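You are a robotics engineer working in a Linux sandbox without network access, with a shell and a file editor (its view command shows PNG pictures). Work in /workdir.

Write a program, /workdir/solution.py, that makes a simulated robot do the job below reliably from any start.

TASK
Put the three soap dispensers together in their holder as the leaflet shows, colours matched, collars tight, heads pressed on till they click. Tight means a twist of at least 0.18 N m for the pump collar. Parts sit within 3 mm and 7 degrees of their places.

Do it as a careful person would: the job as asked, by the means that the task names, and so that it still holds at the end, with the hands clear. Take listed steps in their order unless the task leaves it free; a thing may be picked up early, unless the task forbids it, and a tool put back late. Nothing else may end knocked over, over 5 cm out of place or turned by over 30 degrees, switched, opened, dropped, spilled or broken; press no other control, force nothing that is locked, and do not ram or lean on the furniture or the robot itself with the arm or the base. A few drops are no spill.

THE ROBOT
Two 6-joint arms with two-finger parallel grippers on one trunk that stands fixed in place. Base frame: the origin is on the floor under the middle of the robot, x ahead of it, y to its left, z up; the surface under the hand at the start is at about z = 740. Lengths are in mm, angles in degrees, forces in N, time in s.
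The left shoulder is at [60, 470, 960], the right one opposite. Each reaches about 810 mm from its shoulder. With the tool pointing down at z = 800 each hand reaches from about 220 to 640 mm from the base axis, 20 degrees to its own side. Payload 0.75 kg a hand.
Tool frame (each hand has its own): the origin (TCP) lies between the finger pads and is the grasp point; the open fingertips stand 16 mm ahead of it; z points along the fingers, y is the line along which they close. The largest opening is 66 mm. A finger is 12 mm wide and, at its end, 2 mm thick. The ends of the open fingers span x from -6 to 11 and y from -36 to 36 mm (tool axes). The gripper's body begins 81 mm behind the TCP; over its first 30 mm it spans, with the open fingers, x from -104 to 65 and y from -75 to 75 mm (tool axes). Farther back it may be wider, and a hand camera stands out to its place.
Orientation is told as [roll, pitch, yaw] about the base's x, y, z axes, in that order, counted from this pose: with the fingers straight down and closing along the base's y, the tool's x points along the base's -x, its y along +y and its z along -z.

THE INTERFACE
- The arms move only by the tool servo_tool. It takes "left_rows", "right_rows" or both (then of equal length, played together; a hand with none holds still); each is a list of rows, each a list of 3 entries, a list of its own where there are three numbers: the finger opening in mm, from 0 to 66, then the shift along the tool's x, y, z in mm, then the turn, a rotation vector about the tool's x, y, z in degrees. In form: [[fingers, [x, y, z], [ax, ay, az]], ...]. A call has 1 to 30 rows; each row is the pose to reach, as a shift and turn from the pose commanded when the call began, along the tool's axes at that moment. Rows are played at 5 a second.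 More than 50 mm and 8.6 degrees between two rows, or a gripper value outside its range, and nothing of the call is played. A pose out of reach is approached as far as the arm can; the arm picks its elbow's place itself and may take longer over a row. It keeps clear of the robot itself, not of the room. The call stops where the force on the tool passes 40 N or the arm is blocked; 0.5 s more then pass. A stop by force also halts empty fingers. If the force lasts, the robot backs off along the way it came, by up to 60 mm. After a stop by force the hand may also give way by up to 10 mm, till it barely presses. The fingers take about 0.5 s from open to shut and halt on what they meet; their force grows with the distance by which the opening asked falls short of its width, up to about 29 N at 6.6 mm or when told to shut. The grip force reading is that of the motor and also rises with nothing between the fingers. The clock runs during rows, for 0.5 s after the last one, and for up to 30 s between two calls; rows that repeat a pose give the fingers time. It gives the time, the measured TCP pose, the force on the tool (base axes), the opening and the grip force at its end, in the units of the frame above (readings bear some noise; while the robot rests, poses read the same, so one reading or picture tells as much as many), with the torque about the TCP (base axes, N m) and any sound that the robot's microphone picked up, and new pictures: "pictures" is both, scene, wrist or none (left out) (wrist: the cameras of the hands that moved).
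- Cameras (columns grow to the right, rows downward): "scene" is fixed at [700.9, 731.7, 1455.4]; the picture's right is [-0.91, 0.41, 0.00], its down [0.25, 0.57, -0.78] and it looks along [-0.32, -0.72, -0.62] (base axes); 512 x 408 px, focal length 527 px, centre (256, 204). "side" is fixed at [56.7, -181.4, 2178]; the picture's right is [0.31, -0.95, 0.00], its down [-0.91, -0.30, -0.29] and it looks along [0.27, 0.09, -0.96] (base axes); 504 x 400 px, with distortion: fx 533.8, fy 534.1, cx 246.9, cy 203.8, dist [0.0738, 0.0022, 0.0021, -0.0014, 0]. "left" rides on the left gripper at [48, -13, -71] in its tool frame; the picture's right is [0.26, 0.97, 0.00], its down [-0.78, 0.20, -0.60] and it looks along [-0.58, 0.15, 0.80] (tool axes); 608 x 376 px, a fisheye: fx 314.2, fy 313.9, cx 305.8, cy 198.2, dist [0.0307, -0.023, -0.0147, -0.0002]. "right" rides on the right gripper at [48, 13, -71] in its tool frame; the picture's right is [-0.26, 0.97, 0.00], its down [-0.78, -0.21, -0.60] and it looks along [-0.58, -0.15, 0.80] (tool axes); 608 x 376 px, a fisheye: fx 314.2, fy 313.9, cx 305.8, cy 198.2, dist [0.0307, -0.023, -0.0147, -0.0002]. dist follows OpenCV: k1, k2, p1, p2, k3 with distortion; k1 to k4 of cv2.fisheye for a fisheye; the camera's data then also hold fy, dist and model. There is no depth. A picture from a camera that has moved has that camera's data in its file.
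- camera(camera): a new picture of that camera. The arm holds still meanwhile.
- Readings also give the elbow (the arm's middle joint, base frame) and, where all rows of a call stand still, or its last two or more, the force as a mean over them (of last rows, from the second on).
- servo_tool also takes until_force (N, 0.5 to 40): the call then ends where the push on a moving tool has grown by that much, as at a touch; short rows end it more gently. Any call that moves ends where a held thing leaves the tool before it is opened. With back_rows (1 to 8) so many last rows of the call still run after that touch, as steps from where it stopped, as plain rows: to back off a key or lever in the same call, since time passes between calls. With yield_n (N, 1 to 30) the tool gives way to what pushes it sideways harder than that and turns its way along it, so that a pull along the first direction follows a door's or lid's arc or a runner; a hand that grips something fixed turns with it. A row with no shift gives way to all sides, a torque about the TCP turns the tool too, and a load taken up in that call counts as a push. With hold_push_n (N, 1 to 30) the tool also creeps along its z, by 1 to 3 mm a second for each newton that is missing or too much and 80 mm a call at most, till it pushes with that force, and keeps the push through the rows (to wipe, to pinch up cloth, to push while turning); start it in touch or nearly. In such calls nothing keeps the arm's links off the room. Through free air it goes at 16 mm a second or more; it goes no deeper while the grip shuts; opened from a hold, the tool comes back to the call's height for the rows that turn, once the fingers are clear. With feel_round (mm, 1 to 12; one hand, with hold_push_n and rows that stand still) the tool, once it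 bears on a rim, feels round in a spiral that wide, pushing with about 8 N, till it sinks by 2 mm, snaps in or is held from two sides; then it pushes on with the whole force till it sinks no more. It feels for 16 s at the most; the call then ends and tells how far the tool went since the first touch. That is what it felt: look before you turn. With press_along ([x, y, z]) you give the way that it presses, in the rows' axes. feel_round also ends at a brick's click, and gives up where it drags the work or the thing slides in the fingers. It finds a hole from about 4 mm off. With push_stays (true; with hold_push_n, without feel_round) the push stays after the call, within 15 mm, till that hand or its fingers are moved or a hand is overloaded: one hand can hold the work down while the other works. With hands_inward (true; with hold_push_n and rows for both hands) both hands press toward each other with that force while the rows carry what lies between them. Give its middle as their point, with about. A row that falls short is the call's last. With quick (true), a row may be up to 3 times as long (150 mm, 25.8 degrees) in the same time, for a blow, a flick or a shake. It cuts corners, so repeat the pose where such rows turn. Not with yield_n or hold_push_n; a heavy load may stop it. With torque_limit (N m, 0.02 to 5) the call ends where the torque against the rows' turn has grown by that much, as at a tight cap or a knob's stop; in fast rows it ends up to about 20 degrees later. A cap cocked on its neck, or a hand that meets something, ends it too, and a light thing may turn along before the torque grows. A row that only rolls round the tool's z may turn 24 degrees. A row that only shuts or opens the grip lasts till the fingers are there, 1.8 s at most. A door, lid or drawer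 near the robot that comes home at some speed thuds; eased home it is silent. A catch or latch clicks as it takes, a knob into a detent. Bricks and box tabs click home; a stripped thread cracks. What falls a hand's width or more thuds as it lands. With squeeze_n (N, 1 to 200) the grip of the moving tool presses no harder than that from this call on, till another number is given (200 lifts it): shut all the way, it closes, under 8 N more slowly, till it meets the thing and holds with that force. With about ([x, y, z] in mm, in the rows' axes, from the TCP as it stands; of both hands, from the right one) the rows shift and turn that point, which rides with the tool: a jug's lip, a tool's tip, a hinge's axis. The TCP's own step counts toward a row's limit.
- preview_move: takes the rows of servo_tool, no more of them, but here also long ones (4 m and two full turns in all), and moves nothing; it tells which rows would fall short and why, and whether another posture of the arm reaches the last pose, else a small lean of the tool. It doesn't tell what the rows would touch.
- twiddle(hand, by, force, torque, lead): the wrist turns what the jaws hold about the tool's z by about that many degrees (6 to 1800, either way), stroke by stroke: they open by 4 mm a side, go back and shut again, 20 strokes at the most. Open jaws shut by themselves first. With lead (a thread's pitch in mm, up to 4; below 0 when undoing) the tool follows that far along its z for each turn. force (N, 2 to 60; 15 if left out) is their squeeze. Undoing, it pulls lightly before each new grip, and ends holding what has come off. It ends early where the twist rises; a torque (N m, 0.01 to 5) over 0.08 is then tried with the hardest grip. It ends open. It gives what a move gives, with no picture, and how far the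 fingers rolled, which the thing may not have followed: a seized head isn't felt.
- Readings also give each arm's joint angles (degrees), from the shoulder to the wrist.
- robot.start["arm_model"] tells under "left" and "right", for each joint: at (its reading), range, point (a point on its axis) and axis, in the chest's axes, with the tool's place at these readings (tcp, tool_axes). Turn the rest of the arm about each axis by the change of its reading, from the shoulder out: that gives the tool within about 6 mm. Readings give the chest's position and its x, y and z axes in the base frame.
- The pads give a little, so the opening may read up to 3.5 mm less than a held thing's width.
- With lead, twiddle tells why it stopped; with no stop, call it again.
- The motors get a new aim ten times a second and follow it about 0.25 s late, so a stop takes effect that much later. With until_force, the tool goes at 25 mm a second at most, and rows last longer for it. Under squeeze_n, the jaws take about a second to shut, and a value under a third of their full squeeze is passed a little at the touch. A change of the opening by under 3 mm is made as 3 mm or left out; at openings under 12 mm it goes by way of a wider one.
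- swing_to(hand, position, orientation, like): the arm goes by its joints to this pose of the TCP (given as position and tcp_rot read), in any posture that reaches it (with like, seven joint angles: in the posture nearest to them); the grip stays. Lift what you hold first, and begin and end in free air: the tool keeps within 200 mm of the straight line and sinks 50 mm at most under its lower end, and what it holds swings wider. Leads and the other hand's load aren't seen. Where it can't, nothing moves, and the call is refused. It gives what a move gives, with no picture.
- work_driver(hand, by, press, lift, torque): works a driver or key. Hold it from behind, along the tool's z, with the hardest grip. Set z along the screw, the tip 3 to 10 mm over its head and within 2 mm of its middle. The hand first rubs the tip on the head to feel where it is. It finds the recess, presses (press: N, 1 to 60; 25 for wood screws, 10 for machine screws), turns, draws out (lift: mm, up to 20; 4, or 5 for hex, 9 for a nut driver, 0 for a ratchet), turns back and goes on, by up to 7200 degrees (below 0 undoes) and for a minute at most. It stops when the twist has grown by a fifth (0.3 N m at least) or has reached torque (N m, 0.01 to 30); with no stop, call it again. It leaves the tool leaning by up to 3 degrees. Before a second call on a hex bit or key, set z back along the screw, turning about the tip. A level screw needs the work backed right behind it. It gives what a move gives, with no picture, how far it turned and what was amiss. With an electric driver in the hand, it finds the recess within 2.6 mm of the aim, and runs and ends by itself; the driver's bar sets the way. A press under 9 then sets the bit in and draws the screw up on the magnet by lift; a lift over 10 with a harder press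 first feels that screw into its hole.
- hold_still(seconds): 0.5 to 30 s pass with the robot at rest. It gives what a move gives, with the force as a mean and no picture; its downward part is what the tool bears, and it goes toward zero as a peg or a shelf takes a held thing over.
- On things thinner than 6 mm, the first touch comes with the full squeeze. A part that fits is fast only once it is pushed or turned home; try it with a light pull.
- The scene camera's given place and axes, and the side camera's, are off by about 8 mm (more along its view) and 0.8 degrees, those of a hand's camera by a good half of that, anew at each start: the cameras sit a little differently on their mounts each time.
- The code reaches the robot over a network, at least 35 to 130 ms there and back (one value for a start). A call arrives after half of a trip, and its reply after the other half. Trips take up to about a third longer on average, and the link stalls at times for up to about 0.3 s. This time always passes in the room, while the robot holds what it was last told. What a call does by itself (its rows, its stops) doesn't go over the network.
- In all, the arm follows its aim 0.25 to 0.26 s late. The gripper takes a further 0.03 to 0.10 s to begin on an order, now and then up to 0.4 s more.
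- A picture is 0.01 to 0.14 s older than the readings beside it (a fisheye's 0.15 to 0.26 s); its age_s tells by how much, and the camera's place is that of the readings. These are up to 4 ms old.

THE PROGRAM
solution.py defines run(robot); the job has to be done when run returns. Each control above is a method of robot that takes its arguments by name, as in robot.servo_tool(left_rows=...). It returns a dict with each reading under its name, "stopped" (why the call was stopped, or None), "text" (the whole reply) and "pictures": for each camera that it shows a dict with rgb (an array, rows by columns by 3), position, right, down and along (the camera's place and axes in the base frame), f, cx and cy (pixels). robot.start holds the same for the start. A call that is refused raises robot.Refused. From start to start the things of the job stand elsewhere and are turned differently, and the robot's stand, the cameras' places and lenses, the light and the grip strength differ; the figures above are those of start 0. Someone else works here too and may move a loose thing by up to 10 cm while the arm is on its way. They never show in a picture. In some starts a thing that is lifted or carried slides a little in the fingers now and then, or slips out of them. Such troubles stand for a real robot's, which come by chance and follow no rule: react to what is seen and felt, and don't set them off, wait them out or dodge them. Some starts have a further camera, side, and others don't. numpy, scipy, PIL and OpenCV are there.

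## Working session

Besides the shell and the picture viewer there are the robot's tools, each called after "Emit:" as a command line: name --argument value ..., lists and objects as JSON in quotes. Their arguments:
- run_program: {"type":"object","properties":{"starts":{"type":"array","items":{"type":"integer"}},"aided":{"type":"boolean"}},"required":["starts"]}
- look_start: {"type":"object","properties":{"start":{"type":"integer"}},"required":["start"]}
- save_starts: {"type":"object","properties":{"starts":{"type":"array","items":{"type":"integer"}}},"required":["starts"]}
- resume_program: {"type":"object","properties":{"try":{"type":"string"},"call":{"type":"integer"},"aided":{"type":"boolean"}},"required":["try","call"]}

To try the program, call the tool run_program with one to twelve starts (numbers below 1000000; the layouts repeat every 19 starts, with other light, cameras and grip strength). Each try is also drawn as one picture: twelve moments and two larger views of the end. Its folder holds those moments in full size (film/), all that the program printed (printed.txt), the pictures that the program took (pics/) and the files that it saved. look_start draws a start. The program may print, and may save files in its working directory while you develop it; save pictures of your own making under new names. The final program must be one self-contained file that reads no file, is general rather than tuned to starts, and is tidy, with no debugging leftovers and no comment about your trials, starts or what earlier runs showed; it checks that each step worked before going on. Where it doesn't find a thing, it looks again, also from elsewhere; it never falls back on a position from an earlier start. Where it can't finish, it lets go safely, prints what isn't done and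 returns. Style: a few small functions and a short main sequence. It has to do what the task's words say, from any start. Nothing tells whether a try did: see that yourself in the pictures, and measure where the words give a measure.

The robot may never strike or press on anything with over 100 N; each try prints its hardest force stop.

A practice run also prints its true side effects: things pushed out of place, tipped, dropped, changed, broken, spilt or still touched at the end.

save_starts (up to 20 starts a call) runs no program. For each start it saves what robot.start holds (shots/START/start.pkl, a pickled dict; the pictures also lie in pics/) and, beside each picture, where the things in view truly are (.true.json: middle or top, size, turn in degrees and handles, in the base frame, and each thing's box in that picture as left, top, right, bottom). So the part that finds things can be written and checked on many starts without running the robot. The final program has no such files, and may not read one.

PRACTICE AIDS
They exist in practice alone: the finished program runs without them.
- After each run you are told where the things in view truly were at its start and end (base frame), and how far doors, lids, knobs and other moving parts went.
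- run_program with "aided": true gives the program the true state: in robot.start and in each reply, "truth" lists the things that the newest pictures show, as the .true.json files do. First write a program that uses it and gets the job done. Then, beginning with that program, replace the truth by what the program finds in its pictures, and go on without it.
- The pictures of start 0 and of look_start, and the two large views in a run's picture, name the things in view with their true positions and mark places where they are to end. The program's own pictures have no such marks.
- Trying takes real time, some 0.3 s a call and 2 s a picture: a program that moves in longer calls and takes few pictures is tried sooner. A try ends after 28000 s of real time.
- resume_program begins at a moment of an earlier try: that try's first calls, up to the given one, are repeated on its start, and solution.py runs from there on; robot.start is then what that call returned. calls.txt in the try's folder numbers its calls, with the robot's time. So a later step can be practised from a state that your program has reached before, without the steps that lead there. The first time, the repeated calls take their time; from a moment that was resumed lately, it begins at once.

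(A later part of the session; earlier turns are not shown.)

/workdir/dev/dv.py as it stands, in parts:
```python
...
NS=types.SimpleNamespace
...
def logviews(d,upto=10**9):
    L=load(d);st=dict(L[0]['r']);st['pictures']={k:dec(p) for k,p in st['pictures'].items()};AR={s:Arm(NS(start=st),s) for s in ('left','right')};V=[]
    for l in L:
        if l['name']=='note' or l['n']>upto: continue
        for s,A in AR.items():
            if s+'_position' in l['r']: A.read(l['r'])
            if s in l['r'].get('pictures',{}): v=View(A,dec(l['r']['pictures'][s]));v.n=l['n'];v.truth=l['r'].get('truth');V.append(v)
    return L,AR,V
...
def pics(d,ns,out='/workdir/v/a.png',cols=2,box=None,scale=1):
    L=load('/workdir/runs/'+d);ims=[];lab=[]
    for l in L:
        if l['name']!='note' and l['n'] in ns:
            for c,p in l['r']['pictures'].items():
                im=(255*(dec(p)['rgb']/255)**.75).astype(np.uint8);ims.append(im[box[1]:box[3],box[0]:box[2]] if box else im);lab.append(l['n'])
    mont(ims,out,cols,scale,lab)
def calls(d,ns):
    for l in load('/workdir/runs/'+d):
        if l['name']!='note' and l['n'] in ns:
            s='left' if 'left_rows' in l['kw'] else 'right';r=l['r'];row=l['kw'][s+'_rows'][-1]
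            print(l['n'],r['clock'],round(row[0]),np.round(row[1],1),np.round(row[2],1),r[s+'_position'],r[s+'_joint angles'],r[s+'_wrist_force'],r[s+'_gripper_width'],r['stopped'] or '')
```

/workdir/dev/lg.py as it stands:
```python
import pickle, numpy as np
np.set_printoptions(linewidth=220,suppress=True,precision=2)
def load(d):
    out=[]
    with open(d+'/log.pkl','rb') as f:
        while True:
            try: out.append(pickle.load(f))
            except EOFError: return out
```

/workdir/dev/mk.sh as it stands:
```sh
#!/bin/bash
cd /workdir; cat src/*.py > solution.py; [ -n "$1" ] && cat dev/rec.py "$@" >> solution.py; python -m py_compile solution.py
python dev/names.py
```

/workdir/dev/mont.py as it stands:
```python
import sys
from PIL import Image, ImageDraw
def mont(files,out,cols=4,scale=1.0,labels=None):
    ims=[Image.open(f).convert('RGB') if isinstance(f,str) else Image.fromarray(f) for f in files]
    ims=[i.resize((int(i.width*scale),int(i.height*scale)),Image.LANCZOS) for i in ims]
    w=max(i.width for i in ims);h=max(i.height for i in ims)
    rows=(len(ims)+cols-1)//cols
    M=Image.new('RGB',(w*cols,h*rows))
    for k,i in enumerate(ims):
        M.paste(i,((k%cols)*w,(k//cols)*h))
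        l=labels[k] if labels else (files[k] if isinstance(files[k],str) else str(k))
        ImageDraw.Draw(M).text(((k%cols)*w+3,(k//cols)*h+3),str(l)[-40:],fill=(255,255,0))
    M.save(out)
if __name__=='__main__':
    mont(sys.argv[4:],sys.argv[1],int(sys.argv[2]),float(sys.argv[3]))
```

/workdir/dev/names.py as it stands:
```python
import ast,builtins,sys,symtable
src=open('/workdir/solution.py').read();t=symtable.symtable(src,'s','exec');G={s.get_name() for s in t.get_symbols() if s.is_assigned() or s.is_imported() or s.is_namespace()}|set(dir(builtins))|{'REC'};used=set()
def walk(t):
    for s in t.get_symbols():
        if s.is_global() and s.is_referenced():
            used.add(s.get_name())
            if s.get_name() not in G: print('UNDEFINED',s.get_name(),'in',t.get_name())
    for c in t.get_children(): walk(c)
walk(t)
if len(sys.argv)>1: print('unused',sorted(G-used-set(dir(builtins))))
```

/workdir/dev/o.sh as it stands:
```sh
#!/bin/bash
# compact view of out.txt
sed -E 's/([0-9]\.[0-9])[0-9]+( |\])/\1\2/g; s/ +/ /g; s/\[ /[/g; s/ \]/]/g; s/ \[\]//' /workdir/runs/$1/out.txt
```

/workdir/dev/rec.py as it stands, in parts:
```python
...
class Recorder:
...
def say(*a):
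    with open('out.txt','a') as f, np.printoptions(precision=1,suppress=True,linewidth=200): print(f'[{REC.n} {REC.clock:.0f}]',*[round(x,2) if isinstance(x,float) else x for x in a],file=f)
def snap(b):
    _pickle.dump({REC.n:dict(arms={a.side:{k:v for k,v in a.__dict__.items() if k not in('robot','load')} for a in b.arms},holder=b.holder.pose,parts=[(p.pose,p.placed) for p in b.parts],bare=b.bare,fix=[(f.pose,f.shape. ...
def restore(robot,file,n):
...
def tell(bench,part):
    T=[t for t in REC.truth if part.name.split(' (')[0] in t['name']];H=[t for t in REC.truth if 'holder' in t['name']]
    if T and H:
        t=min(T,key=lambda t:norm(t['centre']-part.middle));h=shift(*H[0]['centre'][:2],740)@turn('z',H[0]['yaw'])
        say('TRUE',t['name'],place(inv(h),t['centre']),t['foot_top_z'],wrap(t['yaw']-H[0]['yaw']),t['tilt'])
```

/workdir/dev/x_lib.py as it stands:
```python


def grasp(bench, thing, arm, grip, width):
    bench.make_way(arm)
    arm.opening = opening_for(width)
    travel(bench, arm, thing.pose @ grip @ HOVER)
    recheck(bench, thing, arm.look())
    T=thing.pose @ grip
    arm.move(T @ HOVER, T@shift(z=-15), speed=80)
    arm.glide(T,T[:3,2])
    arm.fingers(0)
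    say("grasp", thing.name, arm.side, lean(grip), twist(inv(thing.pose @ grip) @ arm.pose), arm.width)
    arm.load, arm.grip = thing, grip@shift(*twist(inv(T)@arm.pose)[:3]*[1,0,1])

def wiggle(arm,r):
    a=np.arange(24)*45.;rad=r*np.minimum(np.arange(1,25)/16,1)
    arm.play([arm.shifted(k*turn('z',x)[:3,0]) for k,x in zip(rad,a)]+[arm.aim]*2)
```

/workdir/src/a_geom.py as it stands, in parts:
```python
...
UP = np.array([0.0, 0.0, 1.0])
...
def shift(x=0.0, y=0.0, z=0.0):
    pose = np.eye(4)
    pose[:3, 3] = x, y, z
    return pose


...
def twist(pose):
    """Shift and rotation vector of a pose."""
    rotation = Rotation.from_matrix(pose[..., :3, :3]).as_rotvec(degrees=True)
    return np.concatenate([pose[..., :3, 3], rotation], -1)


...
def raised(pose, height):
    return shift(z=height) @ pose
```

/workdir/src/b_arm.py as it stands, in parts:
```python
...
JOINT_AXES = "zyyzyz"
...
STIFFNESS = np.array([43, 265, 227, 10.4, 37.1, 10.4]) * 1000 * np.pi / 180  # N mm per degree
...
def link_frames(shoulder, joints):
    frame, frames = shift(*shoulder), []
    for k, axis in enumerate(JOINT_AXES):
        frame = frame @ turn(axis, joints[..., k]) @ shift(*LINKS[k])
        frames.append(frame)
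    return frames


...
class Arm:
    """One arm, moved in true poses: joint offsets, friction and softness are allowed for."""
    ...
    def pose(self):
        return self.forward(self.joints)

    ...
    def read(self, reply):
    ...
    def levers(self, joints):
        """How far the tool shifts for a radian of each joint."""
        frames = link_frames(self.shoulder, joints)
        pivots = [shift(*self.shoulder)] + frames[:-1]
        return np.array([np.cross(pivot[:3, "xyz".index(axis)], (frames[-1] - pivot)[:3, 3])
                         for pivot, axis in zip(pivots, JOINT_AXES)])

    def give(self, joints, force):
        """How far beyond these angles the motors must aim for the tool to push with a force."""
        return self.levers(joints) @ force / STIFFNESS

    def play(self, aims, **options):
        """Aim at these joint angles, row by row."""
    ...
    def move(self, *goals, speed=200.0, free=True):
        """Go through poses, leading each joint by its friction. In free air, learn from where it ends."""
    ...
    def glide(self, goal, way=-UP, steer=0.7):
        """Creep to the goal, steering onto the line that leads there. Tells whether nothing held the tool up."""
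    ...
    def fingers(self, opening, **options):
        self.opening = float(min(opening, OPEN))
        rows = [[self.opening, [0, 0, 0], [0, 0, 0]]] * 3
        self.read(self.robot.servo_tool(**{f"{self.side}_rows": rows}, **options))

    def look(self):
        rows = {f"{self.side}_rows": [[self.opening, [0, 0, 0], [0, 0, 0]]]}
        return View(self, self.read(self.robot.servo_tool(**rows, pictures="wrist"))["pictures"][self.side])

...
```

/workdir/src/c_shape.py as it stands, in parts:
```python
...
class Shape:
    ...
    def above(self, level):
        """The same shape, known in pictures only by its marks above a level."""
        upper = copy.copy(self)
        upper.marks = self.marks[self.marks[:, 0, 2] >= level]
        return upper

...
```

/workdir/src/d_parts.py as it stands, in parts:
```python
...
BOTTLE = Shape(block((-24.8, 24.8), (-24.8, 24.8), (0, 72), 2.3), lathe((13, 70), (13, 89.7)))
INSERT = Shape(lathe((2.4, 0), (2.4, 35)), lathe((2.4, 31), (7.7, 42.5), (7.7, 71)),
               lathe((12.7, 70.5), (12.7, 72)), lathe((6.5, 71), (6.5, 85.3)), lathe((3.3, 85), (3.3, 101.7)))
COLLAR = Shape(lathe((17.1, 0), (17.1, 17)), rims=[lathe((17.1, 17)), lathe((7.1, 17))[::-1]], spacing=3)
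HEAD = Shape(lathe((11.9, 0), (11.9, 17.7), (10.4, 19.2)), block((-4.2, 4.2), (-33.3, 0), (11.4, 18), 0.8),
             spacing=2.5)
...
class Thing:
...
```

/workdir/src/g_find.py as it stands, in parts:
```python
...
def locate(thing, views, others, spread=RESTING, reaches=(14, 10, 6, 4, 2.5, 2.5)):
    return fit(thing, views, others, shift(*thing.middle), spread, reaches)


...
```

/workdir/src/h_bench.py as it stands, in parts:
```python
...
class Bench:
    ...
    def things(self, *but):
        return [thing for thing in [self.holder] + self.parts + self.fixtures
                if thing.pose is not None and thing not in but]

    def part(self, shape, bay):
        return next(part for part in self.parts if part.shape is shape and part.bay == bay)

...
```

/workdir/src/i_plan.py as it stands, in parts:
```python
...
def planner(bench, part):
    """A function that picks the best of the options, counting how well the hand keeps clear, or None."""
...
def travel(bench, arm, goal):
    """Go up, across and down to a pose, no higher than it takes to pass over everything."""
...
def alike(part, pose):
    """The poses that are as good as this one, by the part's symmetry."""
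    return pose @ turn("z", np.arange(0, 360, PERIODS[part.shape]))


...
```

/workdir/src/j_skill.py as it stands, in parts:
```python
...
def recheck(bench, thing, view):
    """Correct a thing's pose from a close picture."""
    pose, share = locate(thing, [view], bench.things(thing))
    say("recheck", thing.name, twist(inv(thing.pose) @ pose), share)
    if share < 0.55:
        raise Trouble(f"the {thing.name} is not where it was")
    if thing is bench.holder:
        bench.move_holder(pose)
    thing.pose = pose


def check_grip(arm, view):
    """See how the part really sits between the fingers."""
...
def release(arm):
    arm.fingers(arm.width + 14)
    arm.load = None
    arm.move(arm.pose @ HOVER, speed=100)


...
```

```bash
cd /workdir
cat > dev/x_head.py <<'E'
def run(robot):
    robot=Recorder(robot);bench=restore(robot,'015_start7/snap436.pkl',436)
    bench.parts[7].pose=raised(bench.parts[7].pose,1.5)
    p=bench.part(HEAD,'green')
    arm,grip,width,goal=planner(bench,p)(p.pose,alike(p,bench.holder.pose@p.seat))
    grasp(bench,p,arm,grip,width)
    arm.move(raised(arm.pose,15),speed=80)
    travel(bench,arm,raised(goal@grip,35)@shift(-15,20))
    v=arm.look();check_grip(arm,v);b=bench.part(BOTTLE,p.bay);recheck(bench,b,v)
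    i=bench.part(INSERT,p.bay);c=bench.part(COLLAR,p.bay)
    q,s=locate(c,[v],bench.things(c));say('collar',(q-b.pose)[:3,3],s)
    q,s=locate(Thing(INSERT.above(80),i.pose,'white'),[v],bench.things(i));say('insert',(q-b.pose)[:3,3],s)
    goal[:2,3]=q[:2,3];T=goal@arm.grip
    for off in (3,2,1,0):
        G=T@shift(0,off)
        arm.move(raised(G,40),raised(G,27),speed=60)
        arm.glide(raised(G,12));say('rim',off,twist(inv(T)@arm.pose))
        ok=arm.glide(raised(G,4),steer=0);say('down',ok,twist(inv(T)@arm.pose),arm.force,arm.sounds);arm.look();tell(bench,p)
        if (arm.pose-T)[2,3]<8: break
    q=arm.joints
    for f in (5,10,15,20,25,30):
        arm.play([q+arm.give(q,-f*UP)]*3);say('press',f,twist(inv(T)@arm.pose),arm.force,arm.sounds,arm.width)
        if arm.sounds: say([(k,x) for k,x in REC.last.items() if 'sound' in k]);arm.sounds=[];break
    p.pose=arm.pose@inv(arm.grip);arm.play([q]);release(arm);arm.look();tell(bench,p);say(REC.last['text'][-60:]);p.placed=True
    for h in bench.parts[9:12]: h.pose=bench.holder.pose@h.seat
    snap(bench)
    for p in bench.parts[12:]:
        arm,grip,width,goal=planner(bench,p)(p.pose,alike(p,bench.holder.pose@p.seat))
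        grasp(bench,p,arm,grip,width)
        arm.move(raised(arm.pose,25),speed=80)
        travel(bench,arm,raised(goal@grip,40))
        v=arm.look();check_grip(arm,v);goal=inv(bench.holder.pose)@goal;recheck(bench,bench.holder,v);T=bench.holder.pose@goal@arm.grip;tell(bench,p)
        arm.move(raised(T,27),speed=60)
        arm.glide(raised(T,13));say('rim',(arm.pose-T)[:3,3])
        ok=arm.glide(raised(T,1),steer=0);say('down',ok,(arm.pose-T)[:3,3],arm.force)
        for r in (3,5):
            if (arm.pose-T)[2,3]>10:
                arm.look();tell(bench,p);wiggle(arm,r);say('wig',(arm.pose-T)[:3,3],arm.force)
        ok=arm.glide(raised(T,1),steer=0);say('down',ok,(arm.pose-T)[:3,3],arm.force)
        p.pose=arm.pose@inv(arm.grip);arm.play([arm.joints])
        arm.fingers(55);arm.load=None;arm.move(raised(arm.pose,40));arm.look();tell(bench,p);p.placed=True
E
sed -i 's/if share < 0.55:/if share < 0.3:/' src/j_skill.py; dev/mk.sh dev/x_lib.py dev/x_head.py
```

```text
(no output)
```

Emit:
resume_program --try "015_start7" --call 436 --aided true

```text
start 7: the program crashed; ended at 833 s after 112 calls; force stops 0; side effects: none; picture: runs/016_start7/film.png
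truly, at the start (base frame, mm): cream holder middle [347.0, -103.0, 757.0], turned -79.0 degrees; orange bottle middle [411.0, 340.0, 785.0], turned 54.0 degrees; pump insert middle [478.0, -346.0, 803.0], turned 96.0 degrees; orange name plate middle [426.0, 117.0, 761.0], turned -112.0 degrees; green bottle middle [543.0, -38.0, 785.0], turned -13.0 degrees; pump insert middle [482.0, -390.0, 803.0], turned 96.0 degrees; green name plate middle [475.0, 240.0, 761.0], turned -112.0 degrees; blue bottle middle [571.0, 129.0, 785.0], turned 34.0 degrees; pump insert middle [487.0, -435.0, 803.0], turned 96.0 degrees; blue name plate middle [450.0, 179.0, 761.0], turned -112.0 degrees; pump collar middle [506.0, -246.0, 748.0], turned -44.0 degrees; orange pump head middle [431.0, -525.0, 749.0], turned 91.0 degrees; pump collar middle [277.0, -464.0, 748.0], turned 99.0 degrees; green pump head middle [396.0, -301.0, 749.0], turned -31.0 degrees; pump collar middle [518.0, -124.0, 748.0], turned 109.0 degrees; blue pump head middle [593.0, -229.0, 749.0], turned -22.0 degrees
truly, at the end (base frame, mm): cream holder middle [309.0, -35.0, 757.0], turned -99.0 degrees; orange bottle middle [336.0, 42.0, 795.0], turned -10.0 degrees; pump insert middle [336.0, 41.0, 821.0], turned 169.0 degrees; orange name plate middle [285.0, 50.0, 767.0], turned -99.0 degrees; green bottle middle [324.0, -37.0, 795.0], turned 171.0 degrees; pump insert middle [324.0, -36.0, 821.0], turned 167.0 degrees; green name plate middle [475.0, 240.0, 761.0], turned -112.0 degrees; blue bottle middle [311.0, -116.0, 795.0], turned -9.0 degrees; pump insert middle [310.0, -116.0, 821.0], turned 141.0 degrees; blue name plate middle [450.0, 178.0, 761.0], turned -112.0 degrees; pump collar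 middle [324.0, -37.0, 837.0], turned -14.0 degrees; orange pump head middle [431.0, -525.0, 749.0], turned 91.0 degrees; pump collar middle [311.0, -116.0, 846.0], turned 149.0 degrees; green pump head middle [313.0, -34.0, 872.0], turned -99.0 degrees; pump collar middle [336.0, 42.0, 846.0], turned 147.0 degrees; blue pump head middle [593.0, -229.0, 749.0], turned -22.0 degrees
Traceback (most recent call last):
  File "solution.py", line 1155, in run
    arm.fingers(55);arm.load=None;arm.move(raised(arm.pose,40));arm.look();tell(bench,p);p.placed=True
                                  ~~~~~~~~^^^^^^^^^^^^^^^^^^^^^
  File "solution.py", line 227, in move
    self.play(aims + 2 * aims[-1:])
    ~~~~~~~~~^^^^^^^^^^^^^^^^^^^^^^
  File "solution.py", line 198, in play
    reply = self.read(self.robot.servo_tool(**{f"{self.side}_rows": rows}, **options))
                      ~~~~~~~~~~~~~~~~~~~~~^^^^^^^^^^^^^^^^^^^^^^^^^^^^^^^^^^^^^^^^^^
  File "solution.py", line 1077, in call
    s.n+=1; r=getattr(s._r,name)(**kw); s._dump(name,kw,r); s.last=r; return r
              ~~~~~~~~~~~~~~~~~~^^^^^^
Refused: row 2 steps farther than a row can; nothing moved
```

```bash
cd /workdir; d=$(ls runs | tail -1); echo $d; dev/o.sh $d | awk '!/ g /' | head -100
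```

```text
016_start7
[438 700] recheck pump head (green) [-1.7 -0.6 0.3 0. 0. -0.1] 0.81
[446 709] grasp pump head (green) right 0.0 [-0.5 -0.6 0.1 -0.8 0.1 0.2] 22.4
[449 716] grip [0.7 0.4 -1.1 0.6 -1.2 -4.6] 0.79
[449 716] recheck bottle (green) [0.2 2.3 -0.3 0. -0. -1.9] 0.78
[449 716] collar [-0.2 -0.1 78.8] 0.98
[449 716] insert [-0.2 0.8 20.1] 0.45
[458 726] rim 3 [1.1 2.4 -11.5 -0.1 0.1 0.6]
[462 730] down False [-1.8 3.1 -10.5 -0.4 -0.7 0.6] [0. -0.6 6.7]
[463 731] TRUE green pump head [-5.6 3.2 140.] [871.0, 890.0] 0.0 0
[472 741] rim 2 [1. 1.8 -11.2 -0.2 -0.1 -0.]
[476 745] down False [-0.8 2.8 -10.3 -0.5 -0.6 -0.] [-0.5 0.6 8.3]
[477 745] TRUE green pump head [-4.4 2.3 140.] [870.0, 889.0] 0.0 0
[484 754] rim 1 [0.9 -0.5 -12.1 0.1 0.2 0.1]
[489 758] down False [-0.1 0.7 -9.5 -0.2 -0.3 0.1] [2. 2.9 9.5]
[490 759] TRUE green pump head [-1.6 3.8 139.] [870.0, 889.0] 0.0 0
[498 768] rim 0 [-0.2 -0.4 -12.7 -0.1 -0.3 -0.2]
[503 773] down False [-0.9 0.6 -9.6 -0.4 -0.6 -0.1] [-2.6 -1.5 7.1]
[504 774] TRUE green pump head [-2.6 3.6 139.] [870.0, 889.0] 0.0 0
[505 775] press 5 [-0.5 0.5 -9.5 -0.3 -0.3 -0.1] [-5. -6.5 2.] 22.4
[506 776] press 10 [-0.3 0.4 -9. -0.2 -0.2 -0.1] [-3.7 -4.8 6.8] 22.4
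[507 778] press 15 [-0.4 0.3 -7.3 -0.1 -0.1 -0.1] [1.9 2.7 11.7] 22.4
[508 779] press 20 [-0.2 -0.3 -6.3 -0.1 -0.1 -0.2] [-1.5 -2.1 13.7] 22.4
[509 780] press 25 [-0.3 -0.2 -5.4 -0.1 -0.2 -0.2] [2.2 3.9 20.6] 22.4
[510 781] press 30 [-0.2 -0.3 -1.6 0.1 0.1 -0.2] [4.4 7.4 21.] 22.4
[514 786] TRUE green pump head [-1.6 3.8 132.] [862.0, 881.0] 0.0 1
[514 786] st axes: [[1.0, 0.0, 0.0], [0.0, 1.0, 0.0], [0.0, 0.0, 1.0]]
[517 798] recheck name plate (orange) [0.1 1.1 -0.7 -0. 0. -0.1] 1.0
[526 808] grasp name plate (orange) left 25.0 [0. 0.5 -0.4 0.1 -0. -0.2] 42.9
[529 815] grip [1.9 0.1 1.8 -0.3 -10.2 -0.2] 0.72
[529 815] recheck holder [0.6 -0.7 -0.6 0. -0.1 -0.8] 0.96
[529 815] TRUE orange name plate [-82. -38.3 70.] [792.0, 827.0] 1.0 0
[537 823] rim [0. 2.8 11.5]
[541 827] down False [0.3 2.7 9.2] [-5.3 8.1 12.4]
[545 831] down False [3.9 -0.6 6.8] [-2. 9.6 15.9]
```

```bash
cd /workdir && cat > /tmp/a.py <<'E'
exec(open('/workdir/dev/dv.py').read())
L=load('runs/016_start7');K=set(L[2]['r'])
for l in L:
    if l['name']!='note' and set(l['r'])-K-{'left_mean force','right_mean force','truth','arm_model'}: print(l['n'],{k:l['r'][k] for k in set(l['r'])-K if 'mean' not in k and k!='truth'})
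print([l['r']['text'][-330:] for l in L if l['n']==510])
calls('016_start7',range(543,550));pics('016_start7',[449,504,514,529])
E
python /tmp/a.py; dev/o.sh 016_start7 | tail -22; cat runs/016_start7/printed.txt | head
```

```text
510 {'heard': 'snap'}
516 {"left joints allow a turn about the tool's z of": [220.0, -120.0]}
517 {"left joints allow a turn about the tool's z of": [220.0, -120.0]}
518 {"left joints allow a turn about the tool's z of": [220.0, -120.0]}
519 {"left joints allow a turn about the tool's z of": [220.0, -120.0]}
520 {"left joints allow a turn about the tool's z of": [220.0, -120.0]}
521 {"left joints allow a turn about the tool's z of": [220.0, -120.0]}
522 {"left joints allow a turn about the tool's z of": [220.0, -120.0]}
523 {"left joints allow a turn about the tool's z of": [220.0, -120.0]}
524 {"left joints allow a turn about the tool's z of": [220.0, -120.0]}
525 {"left joints allow a turn about the tool's z of": [230.0, -120.0]}
526 {"left joints allow a turn about the tool's z of": [230.0, -120.0]}
527 {"left joints allow a turn about the tool's z of": [220.0, -120.0]}
528 {"left joints allow a turn about the tool's z of": [260.0, -80.0]}
529 {"left joints allow a turn about the tool's z of": [260.0, -80.0]}
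530 {"left joints allow a turn about the tool's z of": [240.0, -100.0]}
531 {"left joints allow a turn about the tool's z of": [240.0, -100.0]}
532 {"left joints allow a turn about the tool's z of": [240.0, -100.0]}
533 {"left joints allow a turn about the tool's z of": [240.0, -100.0]}
534 {"left joints allow a turn about the tool's z of": [240.0, -100.0]}
535 {"left joints allow a turn about the tool's z of": [240.0, -100.0]}
536 {"left joints allow a turn about the tool's z of": [240.0, -100.0]}
537 {"left joints allow a turn about the tool's z of": [240.0, -100.0]}
538 {"left joints allow a turn about the tool's z of": [240.0, -100.0]}
539 {"left joints allow a turn about the tool's z of": [240.0, -100.0]}
540 {"left joints allow a turn about the tool's z of": [240.0, -100.0]}
541 {"left joints allow a turn about the tool's z of": [240.0, -100.0]}
542 {"left joints allow a turn about the tool's z of": [240.0, -100.0]}
543 {"left joints allow a turn about the tool's z of": [250.0, -100.0]}
544 {"left joints allow a turn about the tool's z of": [250.0, -100.0]}
545 {"left joints allow a turn about the tool's z of": [250.0, -100.0]}
546 {"left joints allow a turn about the tool's z of": [240.0, -100.0]}
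547 {"left joints allow a turn about the tool's z of": [240.0, -100.0]}
["ripper_width: 22.4\nright_grasp_force: 33.0\nright_joint angles: [57.7, 36.4, 0.0, 70.1, 1.5, 74.8, 27.0]\nright_elbow: [181.0, -278.9, 1166.0]\nright joints allow a turn about the tool's z of: [140.0, -200.0]\nchest position: [-0.3, 0.4, 960.0]\nchest axes: [[1.0, 0.0, 0.0002], [0.0, 1.0, -0.0001], [-0.0002, 0.0001, 1.0]]\nheard: snap"]
543 828.8 0 [0.5 0.1 2. ] [-0. -0. -0.] [286.3, 53.4, 797.6] [66.1, 32.3, 0.0, 97.0, -16.1, 43.1, 72.5] [-4.9, 9.7, 15.2] 42.9 
544 829.8 0 [0.4 0.1 1.9] [-0. -0. -0.] [287.8, 52.1, 796.2] [66.0, 32.6, 0.0, 96.9, -16.3, 42.5, 72.6] [-3.7, 7.2, 14.1] 42.9 
545 830.7 0 [0.4 0.1 1.5] [-0. -0. -0.] [289.1, 51.3, 795.7] [65.9, 32.8, 0.0, 96.7, -16.6, 42.3, 72.7] [-2.0, 9.6, 15.9] 42.9 
546 831.5 0 [ -8.2  -2.1 -13.8] [ 0.9 -0.9  0.2] [289.5, 51.0, 795.7] [65.9, 32.8, 0.0, 96.8, -16.7, 42.2, 72.9] [0.7, -1.3, -1.2] 42.9 
547 832.8 55 [0 0 0] [0 0 0] [289.5, 50.9, 795.7] [65.9, 32.8, 0.0, 96.8, -16.7, 42.1, 73.0] [2.3, -3.3, -1.9] 54.7 
[526 808] grasp name plate (orange) left 25.0 [0. 0.5 -0.4 0.1 -0. -0.2] 42.9
[529 815] grip [1.9 0.1 1.8 -0.3 -10.2 -0.2] 0.72
[529 815] recheck holder [0.6 -0.7 -0.6 0. -0.1 -0.8] 0.96
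[529 815] TRUE orange name plate [-82. -38.3 70.] [792.0, 827.0] 1.0 0
[531 817] g 14.9 [-0.6 1.3 0.] 2.1 [-1.3 0.4 2.2]
[532 818] g 14.1 [-1. 3.1 0.] 2.0 [0.5 -0.6 1.9]
[533 819] g 11.0 [-1. 0.9 0.] 2.4 [-0.4 -1. 2.8]
[534 820] g 8.6 [-0.9 0.4 0.] 2.0 [0.4 -0.8 2.1]
[535 821] g 6.1 [-0.6 -0.9 0.] 1.5 [-0.8 0.6 2.]
[536 822] g 4.0 [-0.5 -1.3 0.] 0.3 [-1.2 2.4 2.]
[537 823] g 1.3 [-0.2 -2.1 0.] 0 [-2.2 5. 1.7]
[537 823] rim [0. 2.8 11.5]
[538 824] g 10.5 [-0. -2.8 0.] 0.3 [-2.4 5.8 2.2]
[539 825] g 8.2 [0.2 -3.1 0.] 2.3 [-3.2 6.1 4.8]
[540 826] g 8.2 [0.1 -3. 0.] 4.4 [-3.7 8.1 8.2]
[541 827] g 8.2 [-0.1 -2.9 0.] 6.5 [-5.3 8.1 12.4]
[541 827] down False [0.3 2.7 9.2] [-5.3 8.1 12.4]
[542 828] g 8.2 [-0.3 -2.7 0.] 1.8 [-5.7 9.1 13.1]
[543 829] g 8.0 [-0.7 -2.1 0.] 3.5 [-4.9 9.7 15.2]
[544 830] g 7.7 [-1.2 -1.6 0.] 4.1 [-3.7 7.2 14.1]
[545 831] g 6.3 [-2.6 -0.2 0.] 5.2 [-2. 9.6 15.9]
[545 831] down False [3.9 -0.6 6.8] [-2. 9.6 15.9]
Traceback (most recent call last):
  File "solution.py", line 1155, in run
    arm.fingers(55);arm.load=None;arm.move(raised(arm.pose,40));arm.look();tell(bench,p);p.placed=True
                                  ~~~~~~~~^^^^^^^^^^^^^^^^^^^^^
  File "solution.py", line 227, in move
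    self.play(aims + 2 * aims[-1:])
```

View /workdir/v/a.png

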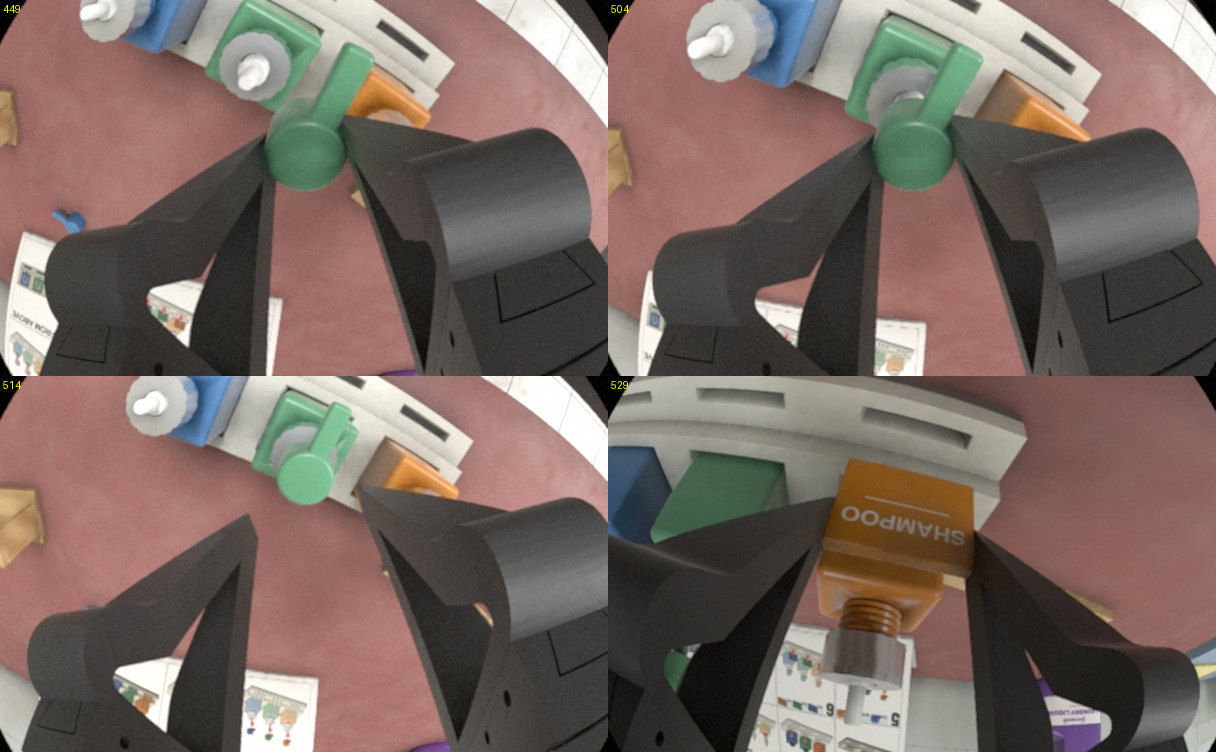

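```bash
cd /workdir
cat > /tmp/a.py <<'E'
exec(open('/workdir/dev/dv.py').read())
L=load('runs/009_start7');A=Arm(NS(start=L[0]['r']),'right');pm=pj=0
for l in L[6:31]:
    A.read(l['r']);j=np.delete(l['r']['right_joint angles'],2)
    tau=(A.levers(A.motors)@A.force)/1000+np.array([p[:3,'xyz'.index(a)] for p,a in zip([np.eye(4)]+link_frames(A.shoulder,A.motors)[:-1],JOINT_AXES)])@A.torque
    print(l['n'],j[:5],(A.motors-j)[:5].round(1),(-1000*tau/STIFFNESS)[:5].round(1))
E
python /tmp/a.py
```

```text
6 [55.2 30.8 85.   0.1 64.3] [-0.  -0.1  0.1  0.  -0. ] [ 0.2  0.2  0.4 -0.   0.8]
7 [55.4 30.8 85.1  0.  64.3] [ 0.  -0.   0.1  0.1 -0. ] [0.1 0.2 0.3 0.2 0.7]
8 [55.5 30.8 85.4  0.  64.1] [-0.  -0.1  0.1 -0.  -0.1] [0.4 0.2 0.3 0.4 0.7]
9 [55.5 30.9 85.4  0.2 64.3] [-0.1 -0.1  0.1 -0.  -0.1] [ 0.3 -0.  -0.2  0.4 -0.9]
10 [55.5 31.2 85.4  0.  64.3] [-0.1  0.  -0.   0.   0. ] [ 0.4  0.  -0.3  0.5 -1.3]
11 [55.5 31.7 85.4  0.1 64.6] [-0.1 -0.1  0.1  0.  -0.1] [ 0.1 -0.1 -0.5  0.2 -1.8]
12 [55.5 31.7 85.4  0.2 64.6] [-0.1 -0.1  0.1 -0.1 -0.1] [ 0.3 -0.  -0.2  0.2 -1.1]
13 [55.5 31.8 85.4  0.1 64.5] [-0.1 -0.1  0.1  0.  -0.1] [-0.1  0.1 -0.2 -0.5 -1.3]
14 [55.5 32.2 85.4  0.  64.7] [-0.  -0.   0.1  0.   0. ] [ 0.   0.1 -0.4 -0.4 -2.3]
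15 [55.5 32.4 85.3  0.  64.7] [ 0.  -0.1  0.1 -0.  -0.1] [ 0.4 -0.1 -0.7  0.3 -2.6]
16 [55.5 32.4 85.1 -0.1 64.6] [ 0.  -0.  -0.   0.  -0.1] [ 0.2 -0.  -0.4  0.4 -1.5]
17 [55.6 32.4 84.8 -0.1 64.7] [-0.  -0.1  0.  -0.   0. ] [ 0.3 -0.2 -0.6  0.5 -2.3]
18 [55.6 32.5 84.3 -0.1 65.1] [-0.   0.   0.1 -0.  -0.1] [-0.  -0.1 -0.6 -0.1 -2.2]
19 [55.6 32.6 84.3  0.1 65.1] [-0.  -0.1  0.1 -0.  -0.2] [-0.3 -0.1 -0.4 -0.  -1.6]
20 [55.6 32.6 84.3  0.  64.4] [-0.  -0.1  0.1  0.  -0. ] [-0.2 -0.1 -0.2 -0.7 -0.7]
21 [55.6 32.6 84.   0.  64.6] [-0.1 -0.1  0.1 -0.  -0.1] [ 0.5 -0.1 -0.6  0.9 -2.2]
22 [55.6 32.6 83.6  0.  64.8] [-0.  -0.1  0.1 -0.   0. ] [ 0.3 -0.1 -0.5  0.5 -1.9]
23 [55.6 32.6 83.6 -0.1 64.5] [-0.  -0.1  0.2 -0.  -0.1] [-0.  -0.  -0.3  0.2 -1.2]
24 [55.6 32.6 83.6  0.  64.3] [-0.  -0.1  0.1  0.  -0. ] [-0.2 -0.  -0.2 -0.1 -0.8]
25 [55.6 32.6 83.6  0.  64.3] [-0.  -0.1  0.1  0.  -0. ] [-0.1 -0.1 -0.3  0.3 -1. ]
26 [55.6 32.6 83.5  0.  64.4] [-0.  -0.1  0.1  0.   0. ] [-0.4 -0.2 -0.6 -0.4 -2.3]
27 [55.6 32.6 83.5 -0.1 64.1] [-0.  -0.1  0.1  0.  -0.1] [ 0.1 -0.2 -0.3  0.3 -1.1]
28 [55.6 32.6 83.5 -0.1 64.1] [-0.  -0.1  0.1  0.  -0.1] [-0.4  0.  -0.2 -0.5 -1. ]
29 [55.6 32.6 83.5 -0.1 63.9] [-0.  -0.1  0.1  0.1 -0.1] [ 0.6  0.1 -0.1  1.2 -0.9]
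30 [55.6 32.6 83.5  0.1 63.7] [-0.  -0.1  0.1 -0.1 -0.1] [-0.4  0.1  0.  -0.4 -0.3]
```

```bash
cd /workdir && cat > /tmp/a.py <<'E'
exec(open('/workdir/dev/dv.py').read())
L=load('runs/016_start7')
for l in L:
    if l['n'] in (449,463,477,490,504,514):
        print(l['n'],[(t['name'][-6:],t['centre'],t['tilt']) for t in l['r']['truth'] if abs(t['centre'][1]+36)<15 and t['centre'][2]>780])
L,AR,V=logviews('runs/008_start7')
print([(v.n,[(t['name'][:6],t['centre'],t['tilt']) for t in v.truth if 'head' in t['name']]) for v in V if v.n in (361,373,383,396)])
pics('008_start7',[373,396],box=(250,100,608,330),scale=1.7)
E
python /tmp/a.py
```

```text
449 [('bottle', [323.0, -37.0, 795.0], 0), ('insert', [323.0, -37.0, 821.0], 0), ('collar', [323.0, -37.0, 837.0], 0)]
463 [('bottle', [323.0, -36.0, 796.0], 2), ('insert', [324.0, -35.0, 822.0], 2), ('collar', [324.0, -35.0, 838.0], 2), ('p head', [313.0, -30.0, 880.0], 0)]
477 [('bottle', [323.0, -36.0, 795.0], 1), ('insert', [323.0, -35.0, 821.0], 1), ('collar', [323.0, -35.0, 837.0], 1), ('p head', [312.0, -31.0, 880.0], 0)]
490 [('bottle', [323.0, -37.0, 795.0], 0), ('insert', [323.0, -36.0, 821.0], 0), ('collar', [323.0, -37.0, 837.0], 0), ('p head', [313.0, -34.0, 879.0], 0)]
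504 [('bottle', [324.0, -37.0, 795.0], 0), ('insert', [324.0, -36.0, 821.0], 0), ('collar', [324.0, -36.0, 837.0], 0), ('p head', [313.0, -33.0, 879.0], 0)]
514 [('bottle', [324.0, -37.0, 795.0], 0), ('insert', [324.0, -36.0, 821.0], 0), ('collar', [324.0, -37.0, 837.0], 0), ('p head', [313.0, -34.0, 872.0], 1)]
[(361, [('orange', [323.0, 43.0, 880.0], 4), ('green ', [263.0, -85.0, 772.0], 95), ('blue p', [299.0, -68.0, 783.0], 0)]), (373, [('orange', [323.0, 43.0, 880.0], 4), ('green ', [263.0, -85.0, 772.0], 95), ('blue p', [299.0, -68.0, 783.0], 0)]), (383, [('orange', [323.0, 43.0, 880.0], 4), ('green ', [263.0, -85.0, 772.0], 95), ('blue p', [299.0, -68.0, 783.0], 0)]), (396, [('orange', [323.0, 43.0, 880.0], 4), ('green ', [263.0, -85.0, 772.0], 95), ('blue p', [299.0, -68.0, 783.0], 0)])]
```

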